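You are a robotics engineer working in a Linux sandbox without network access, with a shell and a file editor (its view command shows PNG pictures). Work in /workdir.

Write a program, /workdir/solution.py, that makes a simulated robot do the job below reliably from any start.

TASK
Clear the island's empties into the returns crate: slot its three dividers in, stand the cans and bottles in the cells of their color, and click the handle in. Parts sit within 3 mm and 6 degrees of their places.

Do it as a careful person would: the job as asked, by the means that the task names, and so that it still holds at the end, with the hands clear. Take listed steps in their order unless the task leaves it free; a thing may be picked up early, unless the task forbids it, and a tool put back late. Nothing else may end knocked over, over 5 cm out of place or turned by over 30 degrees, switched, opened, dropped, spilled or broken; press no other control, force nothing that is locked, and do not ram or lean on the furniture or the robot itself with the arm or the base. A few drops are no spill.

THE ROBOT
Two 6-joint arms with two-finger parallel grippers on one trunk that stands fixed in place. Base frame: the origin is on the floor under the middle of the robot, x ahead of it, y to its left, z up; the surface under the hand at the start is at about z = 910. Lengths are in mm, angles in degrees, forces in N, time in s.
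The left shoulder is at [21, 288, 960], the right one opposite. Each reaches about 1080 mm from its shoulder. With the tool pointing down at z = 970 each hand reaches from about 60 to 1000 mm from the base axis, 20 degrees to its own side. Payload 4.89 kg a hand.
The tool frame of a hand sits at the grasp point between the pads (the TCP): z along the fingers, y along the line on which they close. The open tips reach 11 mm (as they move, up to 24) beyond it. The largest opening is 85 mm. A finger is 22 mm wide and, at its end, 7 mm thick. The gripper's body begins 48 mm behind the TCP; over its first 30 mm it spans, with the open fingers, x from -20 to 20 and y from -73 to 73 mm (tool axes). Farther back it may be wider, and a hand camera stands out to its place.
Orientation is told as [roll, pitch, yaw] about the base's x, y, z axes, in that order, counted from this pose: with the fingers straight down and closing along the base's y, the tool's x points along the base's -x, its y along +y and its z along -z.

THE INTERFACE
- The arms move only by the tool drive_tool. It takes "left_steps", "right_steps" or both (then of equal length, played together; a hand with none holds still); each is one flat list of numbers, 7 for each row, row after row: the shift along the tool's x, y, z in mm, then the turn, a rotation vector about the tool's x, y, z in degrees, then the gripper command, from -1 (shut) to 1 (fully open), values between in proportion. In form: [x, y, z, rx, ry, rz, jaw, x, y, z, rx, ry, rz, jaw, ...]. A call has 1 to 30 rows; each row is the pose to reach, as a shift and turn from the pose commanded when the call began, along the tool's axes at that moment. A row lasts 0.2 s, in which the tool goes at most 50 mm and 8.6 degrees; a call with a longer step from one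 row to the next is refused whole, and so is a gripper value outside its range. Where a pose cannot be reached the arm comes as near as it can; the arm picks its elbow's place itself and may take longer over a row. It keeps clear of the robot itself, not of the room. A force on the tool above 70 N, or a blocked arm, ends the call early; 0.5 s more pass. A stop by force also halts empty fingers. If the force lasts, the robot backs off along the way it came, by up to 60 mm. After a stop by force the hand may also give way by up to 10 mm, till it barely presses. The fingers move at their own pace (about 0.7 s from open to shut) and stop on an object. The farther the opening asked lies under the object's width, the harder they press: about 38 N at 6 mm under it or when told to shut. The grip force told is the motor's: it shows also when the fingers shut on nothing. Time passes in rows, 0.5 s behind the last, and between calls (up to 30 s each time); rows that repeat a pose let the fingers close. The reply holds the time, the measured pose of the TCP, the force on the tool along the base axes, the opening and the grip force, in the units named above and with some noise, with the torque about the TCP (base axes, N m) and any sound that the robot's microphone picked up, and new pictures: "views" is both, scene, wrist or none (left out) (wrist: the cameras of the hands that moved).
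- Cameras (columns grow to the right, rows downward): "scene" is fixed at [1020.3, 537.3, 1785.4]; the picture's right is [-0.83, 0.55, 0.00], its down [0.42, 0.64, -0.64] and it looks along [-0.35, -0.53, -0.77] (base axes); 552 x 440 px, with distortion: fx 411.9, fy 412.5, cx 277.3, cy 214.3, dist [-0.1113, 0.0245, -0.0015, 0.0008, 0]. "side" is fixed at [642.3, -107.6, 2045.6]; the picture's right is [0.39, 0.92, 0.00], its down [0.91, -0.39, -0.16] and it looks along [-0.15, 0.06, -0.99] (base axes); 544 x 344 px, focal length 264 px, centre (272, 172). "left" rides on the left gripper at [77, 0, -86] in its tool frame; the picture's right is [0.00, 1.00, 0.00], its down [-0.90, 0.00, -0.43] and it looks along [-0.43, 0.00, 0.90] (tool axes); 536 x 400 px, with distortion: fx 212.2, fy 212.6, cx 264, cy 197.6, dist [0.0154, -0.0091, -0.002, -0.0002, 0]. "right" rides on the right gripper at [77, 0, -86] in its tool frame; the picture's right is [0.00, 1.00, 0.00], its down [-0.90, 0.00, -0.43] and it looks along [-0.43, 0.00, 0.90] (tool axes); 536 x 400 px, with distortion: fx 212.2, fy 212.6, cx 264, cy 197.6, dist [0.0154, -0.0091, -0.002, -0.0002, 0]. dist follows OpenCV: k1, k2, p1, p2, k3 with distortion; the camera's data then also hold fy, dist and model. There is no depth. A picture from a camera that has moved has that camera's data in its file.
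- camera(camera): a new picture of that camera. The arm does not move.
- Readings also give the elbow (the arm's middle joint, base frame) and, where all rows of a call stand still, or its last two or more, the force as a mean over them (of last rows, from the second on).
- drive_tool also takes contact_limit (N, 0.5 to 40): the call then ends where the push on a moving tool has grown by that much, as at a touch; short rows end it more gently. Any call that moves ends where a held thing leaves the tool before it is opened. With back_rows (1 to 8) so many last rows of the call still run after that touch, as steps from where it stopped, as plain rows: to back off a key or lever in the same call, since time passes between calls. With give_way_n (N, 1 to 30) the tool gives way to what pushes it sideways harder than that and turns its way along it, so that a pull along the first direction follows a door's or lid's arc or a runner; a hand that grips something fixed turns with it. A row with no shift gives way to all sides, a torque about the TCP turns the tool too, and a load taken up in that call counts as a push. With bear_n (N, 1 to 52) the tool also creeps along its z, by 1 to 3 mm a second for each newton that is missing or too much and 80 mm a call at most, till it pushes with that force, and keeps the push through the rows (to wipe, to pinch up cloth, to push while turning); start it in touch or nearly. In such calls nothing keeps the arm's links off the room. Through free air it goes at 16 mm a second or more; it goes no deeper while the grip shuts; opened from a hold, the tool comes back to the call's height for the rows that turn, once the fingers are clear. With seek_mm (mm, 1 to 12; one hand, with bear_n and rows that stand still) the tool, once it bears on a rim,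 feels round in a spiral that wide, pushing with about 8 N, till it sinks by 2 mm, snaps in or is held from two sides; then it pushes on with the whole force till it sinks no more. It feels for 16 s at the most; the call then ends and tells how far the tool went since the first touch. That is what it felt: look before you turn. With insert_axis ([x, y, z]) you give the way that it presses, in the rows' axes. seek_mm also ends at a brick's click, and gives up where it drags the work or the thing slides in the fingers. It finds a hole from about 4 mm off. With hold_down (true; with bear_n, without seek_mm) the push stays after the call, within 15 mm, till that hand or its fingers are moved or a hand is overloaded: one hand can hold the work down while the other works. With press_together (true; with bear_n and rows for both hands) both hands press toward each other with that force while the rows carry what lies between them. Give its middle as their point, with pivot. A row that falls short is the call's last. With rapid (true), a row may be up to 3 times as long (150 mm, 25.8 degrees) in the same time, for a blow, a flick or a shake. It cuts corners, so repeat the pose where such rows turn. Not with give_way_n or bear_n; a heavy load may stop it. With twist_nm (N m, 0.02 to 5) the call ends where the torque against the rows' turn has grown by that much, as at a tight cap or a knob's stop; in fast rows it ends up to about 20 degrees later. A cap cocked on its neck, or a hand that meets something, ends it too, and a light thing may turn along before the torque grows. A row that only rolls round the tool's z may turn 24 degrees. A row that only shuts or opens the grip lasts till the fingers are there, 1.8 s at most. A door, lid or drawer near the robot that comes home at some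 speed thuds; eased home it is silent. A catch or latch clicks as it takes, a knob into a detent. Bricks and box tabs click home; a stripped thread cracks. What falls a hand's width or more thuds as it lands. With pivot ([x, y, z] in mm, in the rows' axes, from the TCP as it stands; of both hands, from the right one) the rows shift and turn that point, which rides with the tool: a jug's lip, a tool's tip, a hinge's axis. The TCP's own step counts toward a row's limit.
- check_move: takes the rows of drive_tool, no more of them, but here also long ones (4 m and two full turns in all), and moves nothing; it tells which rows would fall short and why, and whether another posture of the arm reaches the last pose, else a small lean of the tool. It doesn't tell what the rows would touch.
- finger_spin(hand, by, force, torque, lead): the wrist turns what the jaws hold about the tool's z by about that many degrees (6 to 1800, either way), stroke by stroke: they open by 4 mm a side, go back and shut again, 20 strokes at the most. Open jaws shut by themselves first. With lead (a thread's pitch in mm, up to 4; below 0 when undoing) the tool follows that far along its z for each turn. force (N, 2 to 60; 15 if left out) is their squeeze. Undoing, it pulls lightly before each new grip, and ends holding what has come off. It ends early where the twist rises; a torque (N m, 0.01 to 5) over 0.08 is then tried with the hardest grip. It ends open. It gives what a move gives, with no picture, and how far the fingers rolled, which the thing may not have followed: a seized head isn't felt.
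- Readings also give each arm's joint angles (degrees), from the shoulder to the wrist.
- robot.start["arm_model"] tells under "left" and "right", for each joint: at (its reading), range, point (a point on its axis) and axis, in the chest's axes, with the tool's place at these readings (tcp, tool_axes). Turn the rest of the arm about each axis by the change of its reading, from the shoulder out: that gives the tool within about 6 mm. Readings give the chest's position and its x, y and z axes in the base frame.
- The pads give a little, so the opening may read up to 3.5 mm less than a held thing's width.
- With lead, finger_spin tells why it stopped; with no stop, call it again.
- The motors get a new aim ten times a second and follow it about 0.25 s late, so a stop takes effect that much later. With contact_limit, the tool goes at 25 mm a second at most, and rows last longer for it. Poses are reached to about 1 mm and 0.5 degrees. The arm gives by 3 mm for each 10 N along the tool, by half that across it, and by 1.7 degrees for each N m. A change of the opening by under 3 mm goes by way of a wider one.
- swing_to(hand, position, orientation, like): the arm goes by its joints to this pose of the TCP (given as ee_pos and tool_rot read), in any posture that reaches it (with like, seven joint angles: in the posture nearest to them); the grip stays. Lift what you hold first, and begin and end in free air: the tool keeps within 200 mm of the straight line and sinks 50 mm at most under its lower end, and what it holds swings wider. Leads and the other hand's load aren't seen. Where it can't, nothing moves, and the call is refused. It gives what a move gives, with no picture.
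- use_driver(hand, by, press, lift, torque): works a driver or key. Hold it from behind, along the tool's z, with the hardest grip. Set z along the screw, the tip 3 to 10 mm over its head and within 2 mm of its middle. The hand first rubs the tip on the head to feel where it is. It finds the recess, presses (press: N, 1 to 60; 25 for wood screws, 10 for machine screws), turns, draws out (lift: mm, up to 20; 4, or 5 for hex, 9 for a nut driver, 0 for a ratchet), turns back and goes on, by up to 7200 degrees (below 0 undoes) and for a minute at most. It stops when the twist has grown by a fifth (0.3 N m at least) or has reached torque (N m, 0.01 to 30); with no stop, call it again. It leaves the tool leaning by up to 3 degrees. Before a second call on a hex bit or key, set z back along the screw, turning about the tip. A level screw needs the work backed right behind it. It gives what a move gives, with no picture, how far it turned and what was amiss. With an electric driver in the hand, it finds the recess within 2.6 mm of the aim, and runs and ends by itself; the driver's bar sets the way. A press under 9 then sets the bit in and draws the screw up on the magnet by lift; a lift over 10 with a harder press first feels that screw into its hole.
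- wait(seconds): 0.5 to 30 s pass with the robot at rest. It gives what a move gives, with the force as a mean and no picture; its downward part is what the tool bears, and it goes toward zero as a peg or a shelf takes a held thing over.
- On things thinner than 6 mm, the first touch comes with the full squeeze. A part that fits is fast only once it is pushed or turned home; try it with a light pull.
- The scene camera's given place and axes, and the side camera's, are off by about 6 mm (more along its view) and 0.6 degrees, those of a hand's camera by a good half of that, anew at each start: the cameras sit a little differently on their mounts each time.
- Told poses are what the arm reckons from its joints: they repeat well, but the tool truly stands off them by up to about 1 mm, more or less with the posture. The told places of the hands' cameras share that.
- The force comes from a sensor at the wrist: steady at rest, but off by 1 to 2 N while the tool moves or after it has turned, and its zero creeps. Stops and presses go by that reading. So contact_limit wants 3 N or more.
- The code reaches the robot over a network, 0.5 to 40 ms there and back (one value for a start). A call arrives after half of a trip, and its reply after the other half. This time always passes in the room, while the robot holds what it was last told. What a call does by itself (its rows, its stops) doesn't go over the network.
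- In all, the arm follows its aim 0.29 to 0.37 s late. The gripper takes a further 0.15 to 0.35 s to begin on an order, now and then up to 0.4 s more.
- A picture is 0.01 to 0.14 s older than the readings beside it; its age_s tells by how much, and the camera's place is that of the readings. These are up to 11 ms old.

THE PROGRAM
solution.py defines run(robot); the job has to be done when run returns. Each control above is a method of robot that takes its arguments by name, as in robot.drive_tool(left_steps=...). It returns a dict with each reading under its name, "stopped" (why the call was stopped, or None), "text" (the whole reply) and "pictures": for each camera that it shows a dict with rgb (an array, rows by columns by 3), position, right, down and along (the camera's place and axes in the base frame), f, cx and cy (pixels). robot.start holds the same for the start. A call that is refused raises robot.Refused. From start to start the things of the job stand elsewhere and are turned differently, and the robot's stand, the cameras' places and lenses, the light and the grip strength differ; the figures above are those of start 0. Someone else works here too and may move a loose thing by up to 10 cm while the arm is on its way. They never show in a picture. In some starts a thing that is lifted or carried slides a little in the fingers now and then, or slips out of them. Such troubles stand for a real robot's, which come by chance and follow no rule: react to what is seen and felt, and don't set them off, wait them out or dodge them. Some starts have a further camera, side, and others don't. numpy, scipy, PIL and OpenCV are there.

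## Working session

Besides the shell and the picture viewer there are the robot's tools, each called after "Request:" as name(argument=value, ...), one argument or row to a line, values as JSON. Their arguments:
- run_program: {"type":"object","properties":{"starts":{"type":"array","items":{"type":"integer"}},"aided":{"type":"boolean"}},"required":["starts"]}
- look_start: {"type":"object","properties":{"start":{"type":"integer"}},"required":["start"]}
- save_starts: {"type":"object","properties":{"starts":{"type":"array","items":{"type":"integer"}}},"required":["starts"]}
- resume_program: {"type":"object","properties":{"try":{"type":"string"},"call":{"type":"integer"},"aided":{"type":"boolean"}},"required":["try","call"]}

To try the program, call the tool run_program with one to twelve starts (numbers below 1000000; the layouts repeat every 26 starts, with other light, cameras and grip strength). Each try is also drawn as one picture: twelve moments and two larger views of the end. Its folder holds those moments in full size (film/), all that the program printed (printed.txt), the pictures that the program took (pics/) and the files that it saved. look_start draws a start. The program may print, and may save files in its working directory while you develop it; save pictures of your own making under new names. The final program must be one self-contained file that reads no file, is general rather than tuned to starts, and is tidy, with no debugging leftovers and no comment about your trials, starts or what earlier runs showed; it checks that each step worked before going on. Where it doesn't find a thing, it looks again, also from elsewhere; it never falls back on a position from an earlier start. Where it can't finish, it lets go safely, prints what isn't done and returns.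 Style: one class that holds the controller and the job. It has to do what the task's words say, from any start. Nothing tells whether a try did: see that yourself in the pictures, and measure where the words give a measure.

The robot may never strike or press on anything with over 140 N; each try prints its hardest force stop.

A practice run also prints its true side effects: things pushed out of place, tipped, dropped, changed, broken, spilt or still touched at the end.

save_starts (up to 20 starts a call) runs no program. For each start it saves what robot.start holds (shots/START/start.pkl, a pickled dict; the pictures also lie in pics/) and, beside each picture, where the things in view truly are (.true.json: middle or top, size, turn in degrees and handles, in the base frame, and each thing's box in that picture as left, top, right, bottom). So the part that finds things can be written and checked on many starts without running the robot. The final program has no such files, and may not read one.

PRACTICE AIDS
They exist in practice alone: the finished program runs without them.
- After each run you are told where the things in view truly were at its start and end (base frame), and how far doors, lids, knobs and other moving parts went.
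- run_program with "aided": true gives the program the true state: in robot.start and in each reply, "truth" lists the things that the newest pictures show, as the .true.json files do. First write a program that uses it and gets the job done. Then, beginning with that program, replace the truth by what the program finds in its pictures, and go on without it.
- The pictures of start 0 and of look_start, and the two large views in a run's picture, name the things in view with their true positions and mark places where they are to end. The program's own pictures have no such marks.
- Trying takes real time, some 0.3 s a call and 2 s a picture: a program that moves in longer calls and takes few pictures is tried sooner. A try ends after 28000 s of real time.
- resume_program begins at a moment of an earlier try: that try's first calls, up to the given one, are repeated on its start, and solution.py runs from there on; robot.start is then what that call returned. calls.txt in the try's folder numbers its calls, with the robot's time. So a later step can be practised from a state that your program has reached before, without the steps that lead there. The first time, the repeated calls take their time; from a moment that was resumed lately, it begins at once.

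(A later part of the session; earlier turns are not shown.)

Request:
run_program(
  starts=[339,350,338,344,345,346,353,354,356,359],
)

```text
start 339: the program ran to its end; ended at 697 s after 256 calls; force stops 0; side effects: none; picture: runs/026_start339/film.png
truly, at the start (base frame, mm): returns crate middle [625.0, 184.0, 1018.0], turned 93.0 degrees; long divider middle [629.0, -132.0, 949.0], turned 79.0 degrees; short divider middle [698.0, -146.0, 949.0], turned 79.0 degrees; short divider middle [663.0, -139.0, 949.0], turned 79.0 degrees; soda can middle [832.0, -134.0, 971.0], turned -70.0 degrees; soda can middle [827.0, 311.0, 971.0], turned -96.0 degrees; soda can middle [402.0, -4.0, 971.0], turned 123.0 degrees; soda can middle [619.0, 408.0, 971.0], turned -122.0 degrees; empty water bottle middle [290.0, 27.0, 1010.0], turned -97.0 degrees; empty water bottle middle [511.0, -49.0, 1010.0], turned -2.0 degrees; handle bar middle [781.0, 111.0, 919.0], turned 99.0 degrees; bottle cap middle [511.0, -49.0, 1108.0], turned -2.0 degrees; apple middle [461.0, 191.0, 944.0], turned 120.0 degrees; chip bag middle [455.0, 375.0, 945.0]; bottle cap middle [290.0, 27.0, 1108.0], turned -97.0 degrees; slotted block middle [674.0, -141.0, 922.0], turned 79.0 degrees
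truly, at the end (base frame, mm): returns crate middle [620.0, 187.0, 1018.0], turned 92.0 degrees; long divider middle [620.0, 188.0, 950.0], turned 92.0 degrees; short divider middle [622.0, 148.0, 950.0], turned 3.0 degrees; short divider middle [619.0, 227.0, 950.0], turned -178.0 degrees; soda can middle [584.0, 106.0, 980.0], turned -128.0 degrees; soda can middle [662.0, 109.0, 980.0], turned 57.0 degrees; soda can middle [659.0, 189.0, 980.0], turned 141.0 degrees; soda can middle [580.0, 186.0, 980.0], turned 75.0 degrees; empty water bottle middle [657.0, 268.0, 1019.0], turned 24.0 degrees; empty water bottle middle [577.0, 265.0, 1019.0], turned -135.0 degrees; handle bar middle [620.0, 187.0, 1116.0], turned 92.0 degrees; bottle cap middle [577.0, 265.0, 1117.0], turned -135.0 degrees; bottle cap middle [657.0, 268.0, 1117.0], turned 24.0 degrees
The crate is packed.

start 350: the program ran to its end; ended at 719 s after 252 calls; force stops 0; side effects: none; picture: runs/026_start350/film.png
truly, at the start (base frame, mm): returns crate middle [676.0, 164.0, 1018.0], turned 87.0 degrees; long divider middle [740.0, -136.0, 949.0], turned 70.0 degrees; short divider middle [806.0, -160.0, 949.0], turned 70.0 degrees; short divider middle [773.0, -148.0, 949.0], turned 70.0 degrees; soda can middle [907.0, 218.0, 971.0], turned -23.0 degrees; soda can middle [901.0, 69.0, 971.0], turned -161.0 degrees; soda can middle [497.0, -14.0, 971.0], turned 1.0 degrees; soda can middle [784.0, 421.0, 971.0], turned 116.0 degrees; empty water bottle middle [405.0, 4.0, 1010.0], turned 170.0 degrees; empty water bottle middle [538.0, -128.0, 1010.0], turned -29.0 degrees; handle bar middle [836.0, -171.0, 927.0], turned 70.0 degrees; bottle cap middle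 [538.0, -128.0, 1108.0], turned -29.0 degrees; bottle cap middle [405.0, 4.0, 1108.0], turned 170.0 degrees; chip bag middle [505.0, 325.0, 945.0]; apple middle [511.0, 142.0, 944.0], turned 120.0 degrees
truly, at the end (base frame, mm): returns crate middle [671.0, 170.0, 1018.0], turned 87.0 degrees; long divider middle [671.0, 171.0, 950.0], turned 87.0 degrees; short divider middle [674.0, 210.0, 950.0], turned -3.0 degrees; short divider middle [670.0, 131.0, 950.0], turned -3.0 degrees; soda can middle [707.0, 91.0, 980.0], turned -71.0 degrees; soda can middle [628.0, 94.0, 980.0], turned -178.0 degrees; soda can middle [630.0, 173.0, 980.0], turned 133.0 degrees; soda can middle [711.0, 168.0, 980.0], turned -141.0 degrees; empty water bottle middle [636.0, 252.0, 1019.0], turned 47.0 degrees; empty water bottle middle [714.0, 247.0, 1019.0], turned 104.0 degrees; handle bar middle [671.0, 170.0, 1116.0], turned 87.0 degrees; bottle cap middle [636.0, 252.0, 1117.0], turned 47.0 degrees
truly, parts that move: tongs arm turns from 0 (shut) to 8 (open) degrees: -0 at the start, -0 to -0 on the way, -0 at the end
The crate is packed.

start 338: the program ran to its end; ended at 444 s after 158 calls; force stops 0; side effects: none; picture: runs/026_start338/film.png
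truly, at the start (base frame, mm): returns crate middle [690.0, 106.0, 1018.0], turned 102.0 degrees; long divider middle [653.0, -218.0, 949.0], turned 90.0 degrees; short divider middle [723.0, -218.0, 949.0], turned 90.0 degrees; short divider middle [688.0, -218.0, 949.0], turned 90.0 degrees; soda can middle [980.0, -23.0, 971.0], turned 147.0 degrees; soda can middle [795.0, 376.0, 971.0], turned -28.0 degrees; soda can middle [541.0, -110.0, 971.0], turned -143.0 degrees; soda can middle [663.0, 414.0, 971.0], turned 107.0 degrees; empty water bottle middle [332.0, -117.0, 1010.0], turned -21.0 degrees; empty water bottle middle [553.0, -231.0, 1010.0], turned -110.0 degrees; handle bar middle [755.0, -218.0, 927.0], turned 90.0 degrees; bottle cap middle [553.0, -231.0, 1108.0], turned -110.0 degrees; bottle cap middle [332.0, -117.0, 1108.0], turned -21.0 degrees; slotted block middle [699.0, -218.0, 922.0], turned 90.0 degrees; apple middle [511.0, 92.0, 944.0], turned 120.0 degrees; chip bag middle [505.0, 275.0, 945.0]
truly, at the end (base frame, mm): returns crate middle [237.0, -263.0, 1017.0], turned 91.0 degrees; long divider middle [238.0, -263.0, 949.0], turned -89.0 degrees; short divider middle [723.0, -218.0, 949.0], turned 90.0 degrees; short divider middle [704.0, -217.0, 957.0], turned 90.0 degrees; soda can middle [980.0, -23.0, 971.0], turned 147.0 degrees; soda can middle [795.0, 376.0, 971.0], turned -28.0 degrees; soda can middle [517.0, -208.0, 942.0], turned 141.0 degrees; soda can middle [663.0, 414.0, 971.0], turned 107.0 degrees; empty water bottle middle [327.0, -105.0, 1010.0], turned -46.0 degrees; empty water bottle middle [561.0, -352.0, 941.0], turned 168.0 degrees; handle bar middle [754.0, -218.0, 927.0], turned 90.0 degrees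; bottle cap middle [327.0, -105.0, 1108.0], turned -46.0 degrees
Looking again: the crate isn't to be seen.
Looking once more: the crate isn't to be seen.
Stopped: the crate isn't to be seen.
Not done: short divider, green can, red can, bottle, handle.

start 344: the program ran to its end; ended at 938 s after 338 calls; force stops 0; side effects: none; picture: runs/026_start344/film.png
truly, at the start (base frame, mm): returns crate middle [746.0, 110.0, 1018.0], turned 93.0 degrees; long divider middle [650.0, -168.0, 949.0], turned 54.0 degrees; short divider middle [706.0, -209.0, 949.0], turned 54.0 degrees; short divider middle [678.0, -189.0, 949.0], turned 54.0 degrees; soda can middle [877.0, 310.0, 971.0], turned 81.0 degrees; soda can middle [932.0, 78.0, 971.0], turned -69.0 degrees; soda can middle [403.0, -67.0, 971.0], turned -80.0 degrees; soda can middle [724.0, 331.0, 971.0], turned 165.0 degrees; empty water bottle middle [405.0, 61.0, 1010.0], turned -39.0 degrees; empty water bottle middle [438.0, -177.0, 1010.0], turned 107.0 degrees; handle bar middle [901.0, -177.0, 919.0], turned -134.0 degrees; bottle cap middle [438.0, -177.0, 1108.0], turned 107.0 degrees; bottle cap middle [405.0, 61.0, 1108.0], turned -39.0 degrees; chip bag middle [555.0, 275.0, 945.0]; apple middle [561.0, 92.0, 944.0], turned 120.0 degrees; slotted block middle [687.0, -195.0, 922.0], turned 54.0 degrees
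truly, at the end (base frame, mm): returns crate middle [741.0, 119.0, 1018.0], turned 93.0 degrees; long divider middle [741.0, 120.0, 950.0], turned 93.0 degrees; short divider middle [744.0, 80.0, 950.0], turned -177.0 degrees; short divider middle [739.0, 159.0, 950.0], turned 3.0 degrees; soda can middle [785.0, 42.0, 980.0], turned 84.0 degrees; soda can middle [706.0, 39.0, 980.0], turned -65.0 degrees; soda can middle [780.0, 122.0, 980.0], turned -161.0 degrees; soda can middle [702.0, 118.0, 980.0], turned -147.0 degrees; empty water bottle middle [778.0, 199.0, 1019.0], turned 83.0 degrees; empty water bottle middle [699.0, 197.0, 1019.0], turned -26.0 degrees; handle bar middle [741.0, 119.0, 1116.0], turned -87.0 degrees
truly, parts that move: cutlery drawer slides from 0 (shut) to 400 (open) mm: 0 at the start, 0 to 0 on the way, 0 at the end; tongs arm turns from 0 (shut) to 8 (open) degrees: -0 at the start, -0 to -0 on the way, -0 at the end
Looking again: the red can isn't where it was.
The crate is packed.

start 345: the program ran to its end; ended at 851 s after 299 calls; force stops 0; side effects: none; picture: runs/026_start345/film.png
truly, at the start (base frame, mm): returns crate middle [699.0, 139.0, 1018.0], turned 73.0 degrees; long divider middle [664.0, -158.0, 949.0], turned 77.0 degrees; short divider middle [732.0, -174.0, 949.0], turned 77.0 degrees; short divider middle [698.0, -166.0, 949.0], turned 77.0 degrees; soda can middle [929.0, 17.0, 971.0], turned 88.0 degrees; soda can middle [730.0, 578.0, 971.0], turned -54.0 degrees; soda can middle [472.0, -1.0, 971.0], turned 91.0 degrees; soda can middle [786.0, 371.0, 971.0], turned 130.0 degrees; empty water bottle middle [374.0, 151.0, 1010.0], turned 99.0 degrees; empty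 water bottle middle [474.0, -106.0, 1010.0], turned -118.0 degrees; handle bar middle [763.0, -181.0, 927.0], turned 77.0 degrees; bottle cap middle [374.0, 151.0, 1108.0], turned 99.0 degrees; bottle cap middle [474.0, -106.0, 1108.0], turned -118.0 degrees; apple middle [511.0, 141.0, 944.0], turned 120.0 degrees; chip bag middle [505.0, 325.0, 945.0]; slotted block middle [709.0, -168.0, 922.0], turned 77.0 degrees
truly, at the end (base frame, mm): returns crate middle [697.0, 143.0, 1018.0], turned 73.0 degrees; long divider middle [697.0, 144.0, 950.0], turned -107.0 degrees; short divider middle [685.0, 106.0, 950.0], turned -17.0 degrees; short divider middle [709.0, 181.0, 950.0], turned 163.0 degrees; soda can middle [636.0, 79.0, 980.0], turned -94.0 degrees; soda can middle [712.0, 56.0, 980.0], turned 94.0 degrees; soda can middle [735.0, 132.0, 980.0], turned 119.0 degrees; soda can middle [659.0, 156.0, 980.0], turned 68.0 degrees; empty water bottle middle [683.0, 232.0, 1019.0], turned -53.0 degrees; empty water bottle middle [758.0, 208.0, 1019.0], turned -30.0 degrees; handle bar middle [697.0, 143.0, 1116.0], turned 73.0 degrees
truly, parts that move: cutlery drawer slides from 0 (shut) to 400 (open) mm: 0 at the start, 0 to 0 on the way, 0 at the end; tongs arm turns from 0 (shut) to 8 (open) degrees: -0 at the start, -0 to -0 on the way, -0 at the end
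The crate is packed.

start 346: the program ran to its end; ended at 752 s after 266 calls; force stops 0; side effects: none; picture: runs/026_start346/film.png
truly, at the start (base frame, mm): returns crate middle [748.0, 80.0, 1018.0], turned 90.0 degrees; long divider middle [754.0, -266.0, 949.0], turned 96.0 degrees; short divider middle [824.0, -259.0, 949.0], turned 96.0 degrees; short divider middle [789.0, -263.0, 949.0], turned 96.0 degrees; soda can middle [670.0, 288.0, 971.0], turned 75.0 degrees; soda can middle [908.0, 185.0, 971.0], turned -16.0 degrees; soda can middle [636.0, -115.0, 971.0], turned -102.0 degrees; soda can middle [807.0, 421.0, 971.0], turned 177.0 degrees; empty water bottle middle [633.0, -252.0, 1010.0], turned -87.0 degrees; empty water bottle middle [451.0, -104.0, 1010.0], turned 48.0 degrees; handle bar middle [989.0, -14.0, 919.0], turned -172.0 degrees; bottle cap middle [451.0, -104.0, 1108.0], turned 48.0 degrees; bottle cap middle [633.0, -252.0, 1108.0], turned -87.0 degrees; apple middle [561.0, 92.0, 944.0], turned 120.0 degrees; chip bag middle [555.0, 275.0, 945.0]
truly, at the end (base frame, mm): returns crate middle [746.0, 81.0, 1018.0], turned 90.0 degrees; long divider middle [746.0, 82.0, 950.0], turned 90.0 degrees; short divider middle [746.0, 121.0, 950.0], turned -180.0 degrees; short divider middle [746.0, 42.0, 950.0], turned -179.0 degrees; soda can middle [707.0, 2.0, 980.0], turned 46.0 degrees; soda can middle [786.0, 4.0, 980.0], turned -47.0 degrees; soda can middle [707.0, 80.0, 980.0], turned -26.0 degrees; soda can middle [785.0, 81.0, 980.0], turned -48.0 degrees; empty water bottle middle [707.0, 158.0, 1019.0], turned 34.0 degrees; empty water bottle middle [786.0, 160.0, 1019.0], turned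 168.0 degrees; handle bar middle [746.0, 81.0, 1116.0], turned -90.0 degrees
truly, parts that move: tongs arm turns from 0 (shut) to 8 (open) degrees: -0 at the start, -0 to -0 on the way, -0 at the end
The crate is packed.

start 353: the program ran to its end; ended at 791 s after 284 calls; force stops 0; side effects: none; picture: runs/026_start353/film.png
truly, at the start (base frame, mm): returns crate middle [639.0, 211.0, 1018.0], turned 85.0 degrees; long divider middle [581.0, -64.0, 949.0], turned 118.0 degrees; short divider middle [642.0, -31.0, 949.0], turned 118.0 degrees; short divider middle [612.0, -47.0, 949.0], turned 118.0 degrees; soda can middle [841.0, 279.0, 971.0], turned -46.0 degrees; soda can middle [658.0, 494.0, 971.0], turned -95.0 degrees; soda can middle [455.0, 117.0, 971.0], turned 163.0 degrees; soda can middle [633.0, 639.0, 971.0], turned -180.0 degrees; empty water bottle middle [243.0, 243.0, 1010.0], turned 7.0 degrees; empty water bottle middle [823.0, 108.0, 1010.0], turned 81.0 degrees; handle bar middle [924.0, -2.0, 919.0], turned -94.0 degrees; bottle cap middle [243.0, 243.0, 1108.0], turned 7.0 degrees; apple middle [461.0, 241.0, 944.0], turned 120.0 degrees; chip bag middle [455.0, 425.0, 945.0]; slotted block middle [622.0, -42.0, 922.0], turned 118.0 degrees; bottle cap middle [823.0, 108.0, 1108.0], turned 81.0 degrees
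truly, at the end (base frame, mm): returns crate middle [635.0, 216.0, 1018.0], turned 84.0 degrees; long divider middle [635.0, 216.0, 950.0], turned -96.0 degrees; short divider middle [631.0, 176.0, 950.0], turned -5.0 degrees; short divider middle [639.0, 255.0, 950.0], turned 174.0 degrees; soda can middle [588.0, 142.0, 980.0], turned -36.0 degrees; soda can middle [666.0, 133.0, 980.0], turned 125.0 degrees; soda can middle [675.0, 212.0, 980.0], turned -68.0 degrees; soda can middle [595.0, 220.0, 980.0], turned 84.0 degrees; empty water bottle middle [682.0, 289.0, 1019.0], turned 122.0 degrees; empty water bottle middle [604.0, 300.0, 1019.0], turned 165.0 degrees; handle bar middle [635.0, 216.0, 1116.0], turned -96.0 degrees; bottle cap middle [604.0, 300.0, 1117.0], turned 165.0 degrees
truly, parts that move: tongs arm turns from 0 (shut) to 8 (open) degrees: -0 at the start, -0 to -0 on the way, -0 at the end; cutlery drawer slides from 0 (shut) to 400 (open) mm: 0 at the start, 0 to 0 on the way, 0 at the end
The crate is packed.

start 354: the program ran to its end; ended at 788 s after 287 calls; force stops 0; side effects: none; picture: runs/026_start354/film.png
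truly, at the start (base frame, mm): returns crate middle [721.0, 63.0, 1018.0], turned 83.0 degrees; long divider middle [696.0, -201.0, 949.0], turned 81.0 degrees; short divider middle [765.0, -212.0, 949.0], turned 81.0 degrees; short divider middle [730.0, -206.0, 949.0], turned 81.0 degrees; soda can middle [888.0, 268.0, 971.0], turned 67.0 degrees; soda can middle [763.0, 409.0, 971.0], turned -33.0 degrees; soda can middle [445.0, -127.0, 971.0], turned -116.0 degrees; soda can middle [688.0, 526.0, 971.0], turned 178.0 degrees; empty water bottle middle [310.0, 103.0, 1010.0], turned -124.0 degrees; empty water bottle middle [539.0, -30.0, 1010.0], turned -172.0 degrees; handle bar middle [936.0, -102.0, 919.0], turned -63.0 degrees; bottle cap middle [539.0, -30.0, 1108.0], turned -172.0 degrees; chip bag middle [505.0, 275.0, 945.0]; bottle cap middle [310.0, 103.0, 1108.0], turned -124.0 degrees; apple middle [511.0, 91.0, 944.0], turned 120.0 degrees; slotted block middle [742.0, -208.0, 922.0], turned 81.0 degrees
truly, at the end (base frame, mm): returns crate middle [720.0, 66.0, 1018.0], turned 82.0 degrees; long divider middle [720.0, 65.0, 950.0], turned -98.0 degrees; short divider middle [726.0, 105.0, 950.0], turned -8.0 degrees; short divider middle [715.0, 26.0, 950.0], turned -7.0 degrees; soda can middle [672.0, -8.0, 980.0], turned 14.0 degrees; soda can middle [750.0, -19.0, 980.0], turned -116.0 degrees; soda can middle [759.0, 60.0, 980.0], turned 12.0 degrees; soda can middle [682.0, 70.0, 980.0], turned 80.0 degrees; empty water bottle middle [770.0, 140.0, 1019.0], turned -11.0 degrees; empty water bottle middle [692.0, 149.0, 1019.0], turned 46.0 degrees; handle bar middle [720.0, 66.0, 1116.0], turned 82.0 degrees
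truly, parts that move: tongs arm turns from 0 (shut) to 8 (open) degrees: -0 at the start, -0 to -0 on the way, -0 at the end; tongs arm turns from 0 (shut) to 8 (open) degrees: -0 at the start, -0 to -0 on the way, -0 at the end; tongs arm turns from 0 (shut) to 8 (open) degrees: -0 at the start, -0 to -0 on the way, -0 at the end
Looking again: the green can isn't where it was.
The crate is packed.

start 356: the program ran to its end; ended at 866 s after 313 calls; force stops 0; side effects: none; picture: runs/026_start356/film.png
truly, at the start (base frame, mm): returns crate middle [681.0, 27.0, 1018.0], turned 91.0 degrees; long divider middle [759.0, -241.0, 949.0], turned 88.0 degrees; short divider middle [829.0, -242.0, 949.0], turned 88.0 degrees; short divider middle [794.0, -241.0, 949.0], turned 88.0 degrees; soda can middle [843.0, 224.0, 971.0], turned 18.0 degrees; soda can middle [714.0, 232.0, 971.0], turned -42.0 degrees; soda can middle [496.0, -276.0, 971.0], turned -13.0 degrees; soda can middle [690.0, 379.0, 971.0], turned 124.0 degrees; empty water bottle middle [304.0, -55.0, 1010.0], turned 73.0 degrees; empty water bottle middle [493.0, -98.0, 1010.0], turned -17.0 degrees; handle bar middle [630.0, -277.0, 919.0], turned -79.0 degrees; bottle cap middle [493.0, -98.0, 1108.0], turned -17.0 degrees; chip bag middle [505.0, 225.0, 945.0]; apple middle [511.0, 41.0, 944.0], turned 120.0 degrees; bottle cap middle [304.0, -55.0, 1108.0], turned 73.0 degrees; slotted block middle [805.0, -242.0, 922.0], turned 88.0 degrees
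truly, at the end (base frame, mm): returns crate middle [679.0, 30.0, 1018.0], turned 91.0 degrees; long divider middle [680.0, 30.0, 950.0], turned 91.0 degrees; short divider middle [681.0, -10.0, 950.0], turned 1.0 degrees; short divider middle [679.0, 70.0, 950.0], turned -179.0 degrees; soda can middle [722.0, -48.0, 980.0], turned -125.0 degrees; soda can middle [644.0, -49.0, 980.0], turned 16.0 degrees; soda can middle [639.0, 29.0, 980.0], turned -11.0 degrees; soda can middle [718.0, 30.0, 980.0], turned -5.0 degrees; empty water bottle middle [638.0, 107.0, 1019.0], turned -60.0 degrees; empty water bottle middle [718.0, 110.0, 1019.0], turned 91.0 degrees; handle bar middle [679.0, 30.0, 1116.0], turned 91.0 degrees
truly, parts that move: tongs arm turns from 0 (shut) to 8 (open) degrees: -0 at the start, -0 to -0 on the way, -0 at the end; cutlery drawer slides from 0 (shut) to 400 (open) mm: 0 at the start, 0 to 0 on the way, 0 at the end
Looking again: the red can isn't where it was.
The crate is packed.

start 359: the program ran to its end; ended at 1251 s after 453 calls; force stops 0; side effects: none; picture: runs/026_start359/film.png
truly, at the start (base frame, mm): returns crate middle [637.0, 150.0, 1018.0], turned 88.0 degrees; long divider middle [582.0, -150.0, 949.0], turned 89.0 degrees; short divider middle [652.0, -152.0, 949.0], turned 89.0 degrees; short divider middle [617.0, -151.0, 949.0], turned 89.0 degrees; soda can middle [853.0, 151.0, 971.0], turned 55.0 degrees; soda can middle [738.0, 525.0, 971.0], turned -135.0 degrees; soda can middle [465.0, -4.0, 971.0], turned 38.0 degrees; soda can middle [756.0, 387.0, 971.0], turned -90.0 degrees; empty water bottle middle [353.0, -124.0, 1010.0], turned -123.0 degrees; empty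 water bottle middle [298.0, 85.0, 1010.0], turned -29.0 degrees; handle bar middle [862.0, -98.0, 919.0], turned 130.0 degrees; bottle cap middle [353.0, -124.0, 1108.0], turned -123.0 degrees; bottle cap middle [298.0, 85.0, 1108.0], turned -29.0 degrees; apple middle [461.0, 191.0, 944.0], turned 120.0 degrees; chip bag middle [455.0, 375.0, 945.0]; slotted block middle [629.0, -151.0, 922.0], turned 89.0 degrees
truly, at the end (base frame, mm): returns crate middle [633.0, 151.0, 1018.0], turned 88.0 degrees; long divider middle [634.0, 151.0, 950.0], turned 88.0 degrees; short divider middle [635.0, 190.0, 950.0], turned 178.0 degrees; short divider middle [633.0, 112.0, 950.0], turned 178.0 degrees; soda can middle [670.0, 71.0, 980.0], turned 23.0 degrees; soda can middle [592.0, 73.0, 980.0], turned -26.0 degrees; soda can middle [674.0, 148.0, 980.0], turned 171.0 degrees; soda can middle [593.0, 152.0, 980.0], turned -152.0 degrees; empty water bottle middle [595.0, 231.0, 1019.0], turned 100.0 degrees; empty water bottle middle [674.0, 227.0, 1019.0], turned 90.0 degrees; handle bar middle [633.0, 151.0, 1116.0], turned -92.0 degrees; bottle cap middle [595.0, 231.0, 1117.0], turned 100.0 degrees
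truly, parts that move: tongs arm turns from 0 (shut) to 8 (open) degrees: -0 at the start, -0 to -0 on the way, -0 at the end
Looking again: the left hand didn't arrive: stopped in row 13 (left hand): the held thing left the tool; the commanded pose is now the measured one.
Looking again: the right hand didn't arrive: stopped in row 10 (right hand): the held thing left the tool; the commanded pose is now the measured one.
Looking again: the handle doesn't go in.
The crate is packed.
```

```bash
cd /workdir; ls runs/026_start338/pics | grep png | sed 's/.png//; s/_left/l/; s/_right/r/' | tr '\n' ' '; ls runs/026_start338/film; sed -n '48,125p' runs/026_start338/calls.txt | awk '{printf "%s:%s%s ", $1,$2,($4=="camera"?"c":"")}'
```

```text
000l 000r 000_scene 000_side 004_scene 005_side 006l 008l 011l 013r 016r 018r 023l 025l 030l 034l 038r 041r 046r 049r 052r 056r 065r 082l 084l 088r 090r 105r 107r 110r 113r 121r 136l 138l 142r 145_scene 146_side 147l 149l 151l 160_scene 161_side 162l 164l 166l 169r 171r 174r 176_scene 177_side 178l 180l 182l 184r 186r 188r 00_0s.png
01_13s.png
02_38s.png
03_71s.png
04_89s.png
05_136s.png
06_173s.png
07_204s.png
08_244s.png
09_289s.png
10_370s.png
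11_444s.png
48:157.6 49:159.3 50:161.6 51:162.8 52:164.1 53:165.8 54:167.0 55:169.3 56:170.5 57:172.8 58:173.9 59:176.3 60:183.0 61:185.7 62:186.5 63:188.8 64:189.7 65:193.2 66:198.5 67:199.4 68:201.1 69:202.0 70:203.6 71:205.8 72:207.1 73:208.4 74:210.0 75:214.1 76:215.1 77:216.8 78:224.1 79:226.2 80:228.0 81:228.9 82:237.5 83:238.4 84:244.0 85:244.9 86:250.2 87:253.0 88:253.8 89:255.2 90:258.7 91:260.1 92:261.8 93:268.7 94:269.5 95:270.4 96:272.0 97:274.6 98:276.0 99:277.8 100:279.4 101:281.9 102:283.1 103:285.4 104:286.5 105:289.4 106:292.9 107:295.5 108:296.4 109:298.7 110:299.5 111:303.0 112:306.3 113:307.2 114:312.4 115:313.7 116:313.7c 117:313.8c 118:314.6 119:316.9 120:317.8 121:320.5 122:321.3 123:324.6 124:359.5 125:360.8 
```

View /workdir/runs/026_start338/film.png

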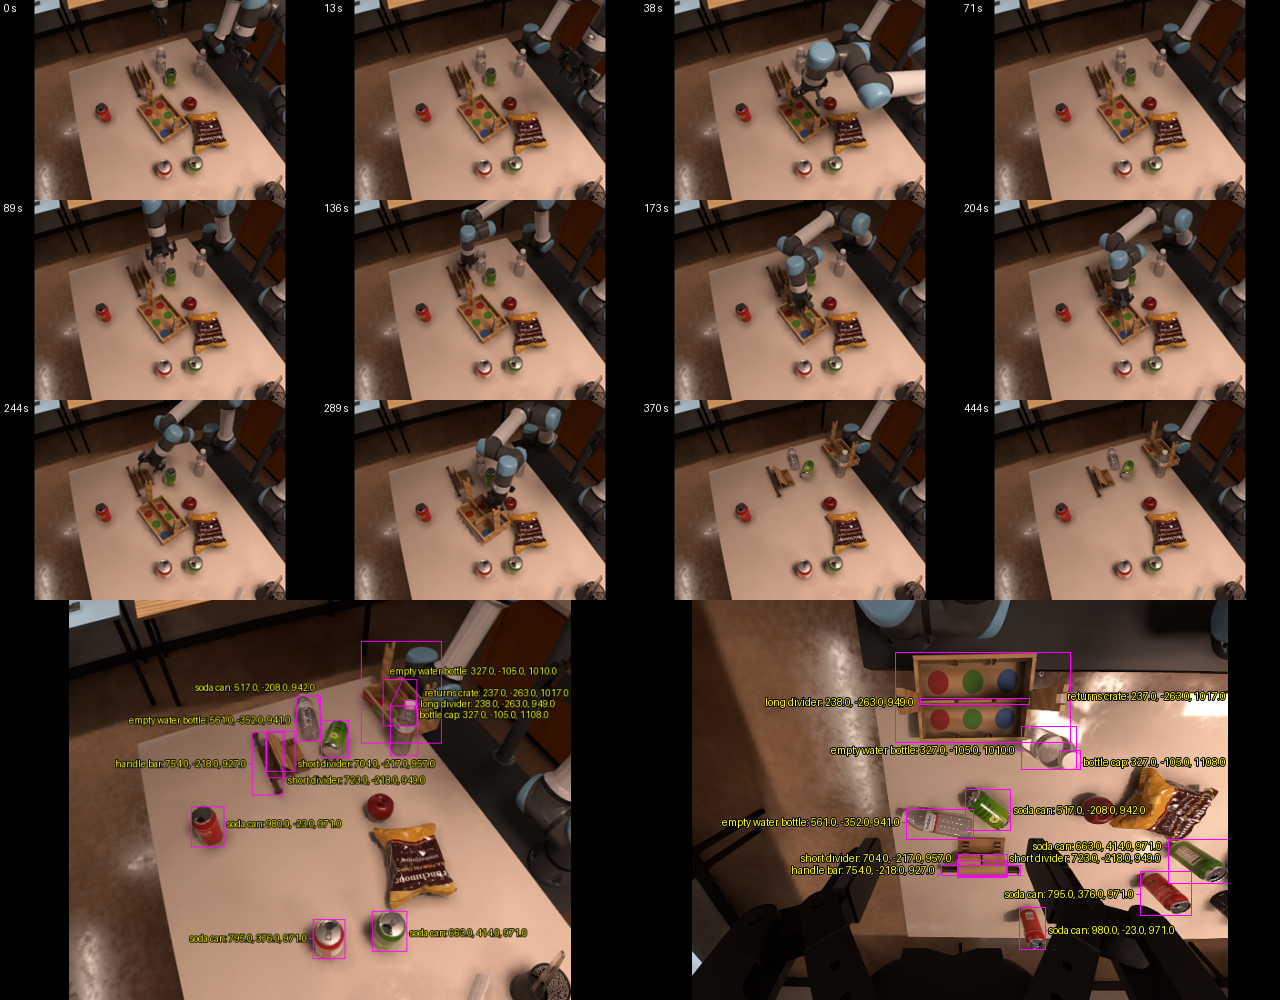

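```bash
cd /workdir && python3 -c "
import cv2,numpy as np
d='runs/026_start338/'
I=[cv2.resize(cv2.imread(d+f+'.png'),(536,400)) for f in ('pics/121_right','film/09_289s','pics/136_left','pics/138_left','pics/142_right','pics/145_scene')]
cv2.imwrite('v/a.png',(255*(np.vstack([np.hstack(I[:3]),np.hstack(I[3:])])/255)**.65).astype('u1'))"
```

```text
(no output)
```

View /workdir/v/a.png

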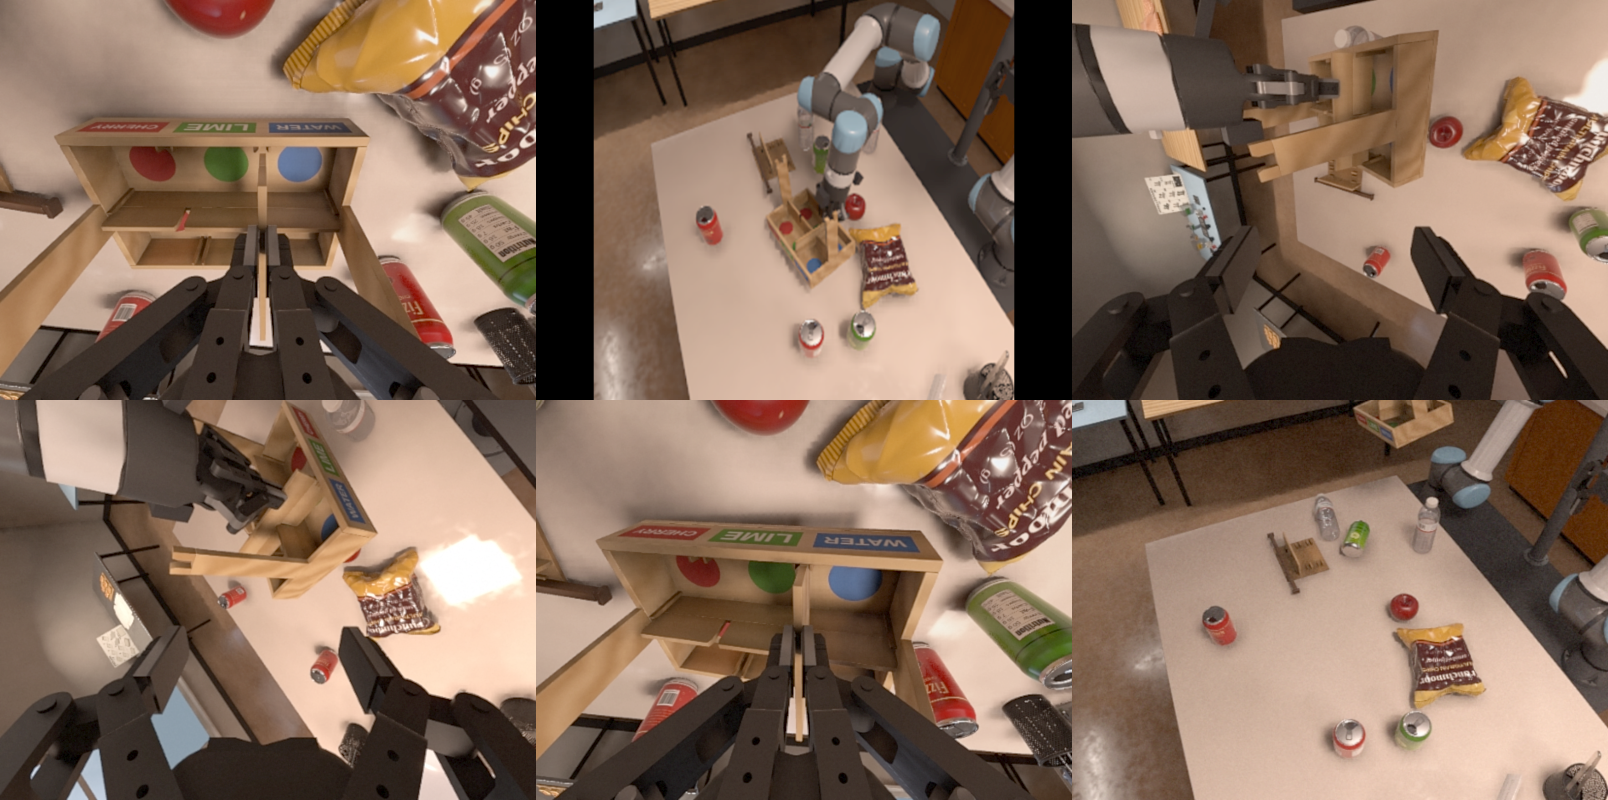

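```bash
cd /workdir && ls && wc -l src/*.py solution.py && cmp solution.py clean_v3.py && echo same
```

```text
all.py
base.py
clean_v1.py
clean_v2.py
clean_v3.py
cut.py
dv.py
ed.py
eps
ev.sh
exp3.py
exp4.py
exp5.py
exp6.py
exp7.py
exp8.py
fake.py
fake3.py
fake4.py
lay.py
lint.py
m1.py
m10.py
m11.py
m12.py
m13.py
m14.py
m15.py
m2.py
m3.py
m4.py
m5.py
m6.py
m7.py
m8.py
m9.py
mk.sh
mkd.sh
mont.py
n1.py
n10.py
n11.py
n12.py
n13.py
n14.py
n15.py
n16.py
n17.py
n2.py
n3.py
n4.py
n5.py
n6.py
n7.py
n8.py
n9.py
o0.txt
o1.txt
pics
rl.py
rl_a.txt
rp.py
runs
shots
solution.py
src
src_bak1
src_bak2
src_bak3
src_bak4
src_bak5
start0
t1.py
t2.py
t3.py
t4.py
tw.py
two.sh
v
vt.py
w7.py
w8.py
w9.py
xl11.npy
xl6.npy
   432 src/a_geom.py
   464 src/b_plan.py
   118 src/c_view.py
   141 src/d_fit.py
   293 src/d_look.py
   606 src/e_job.py
  2054 solution.py
  4108 total
same
```

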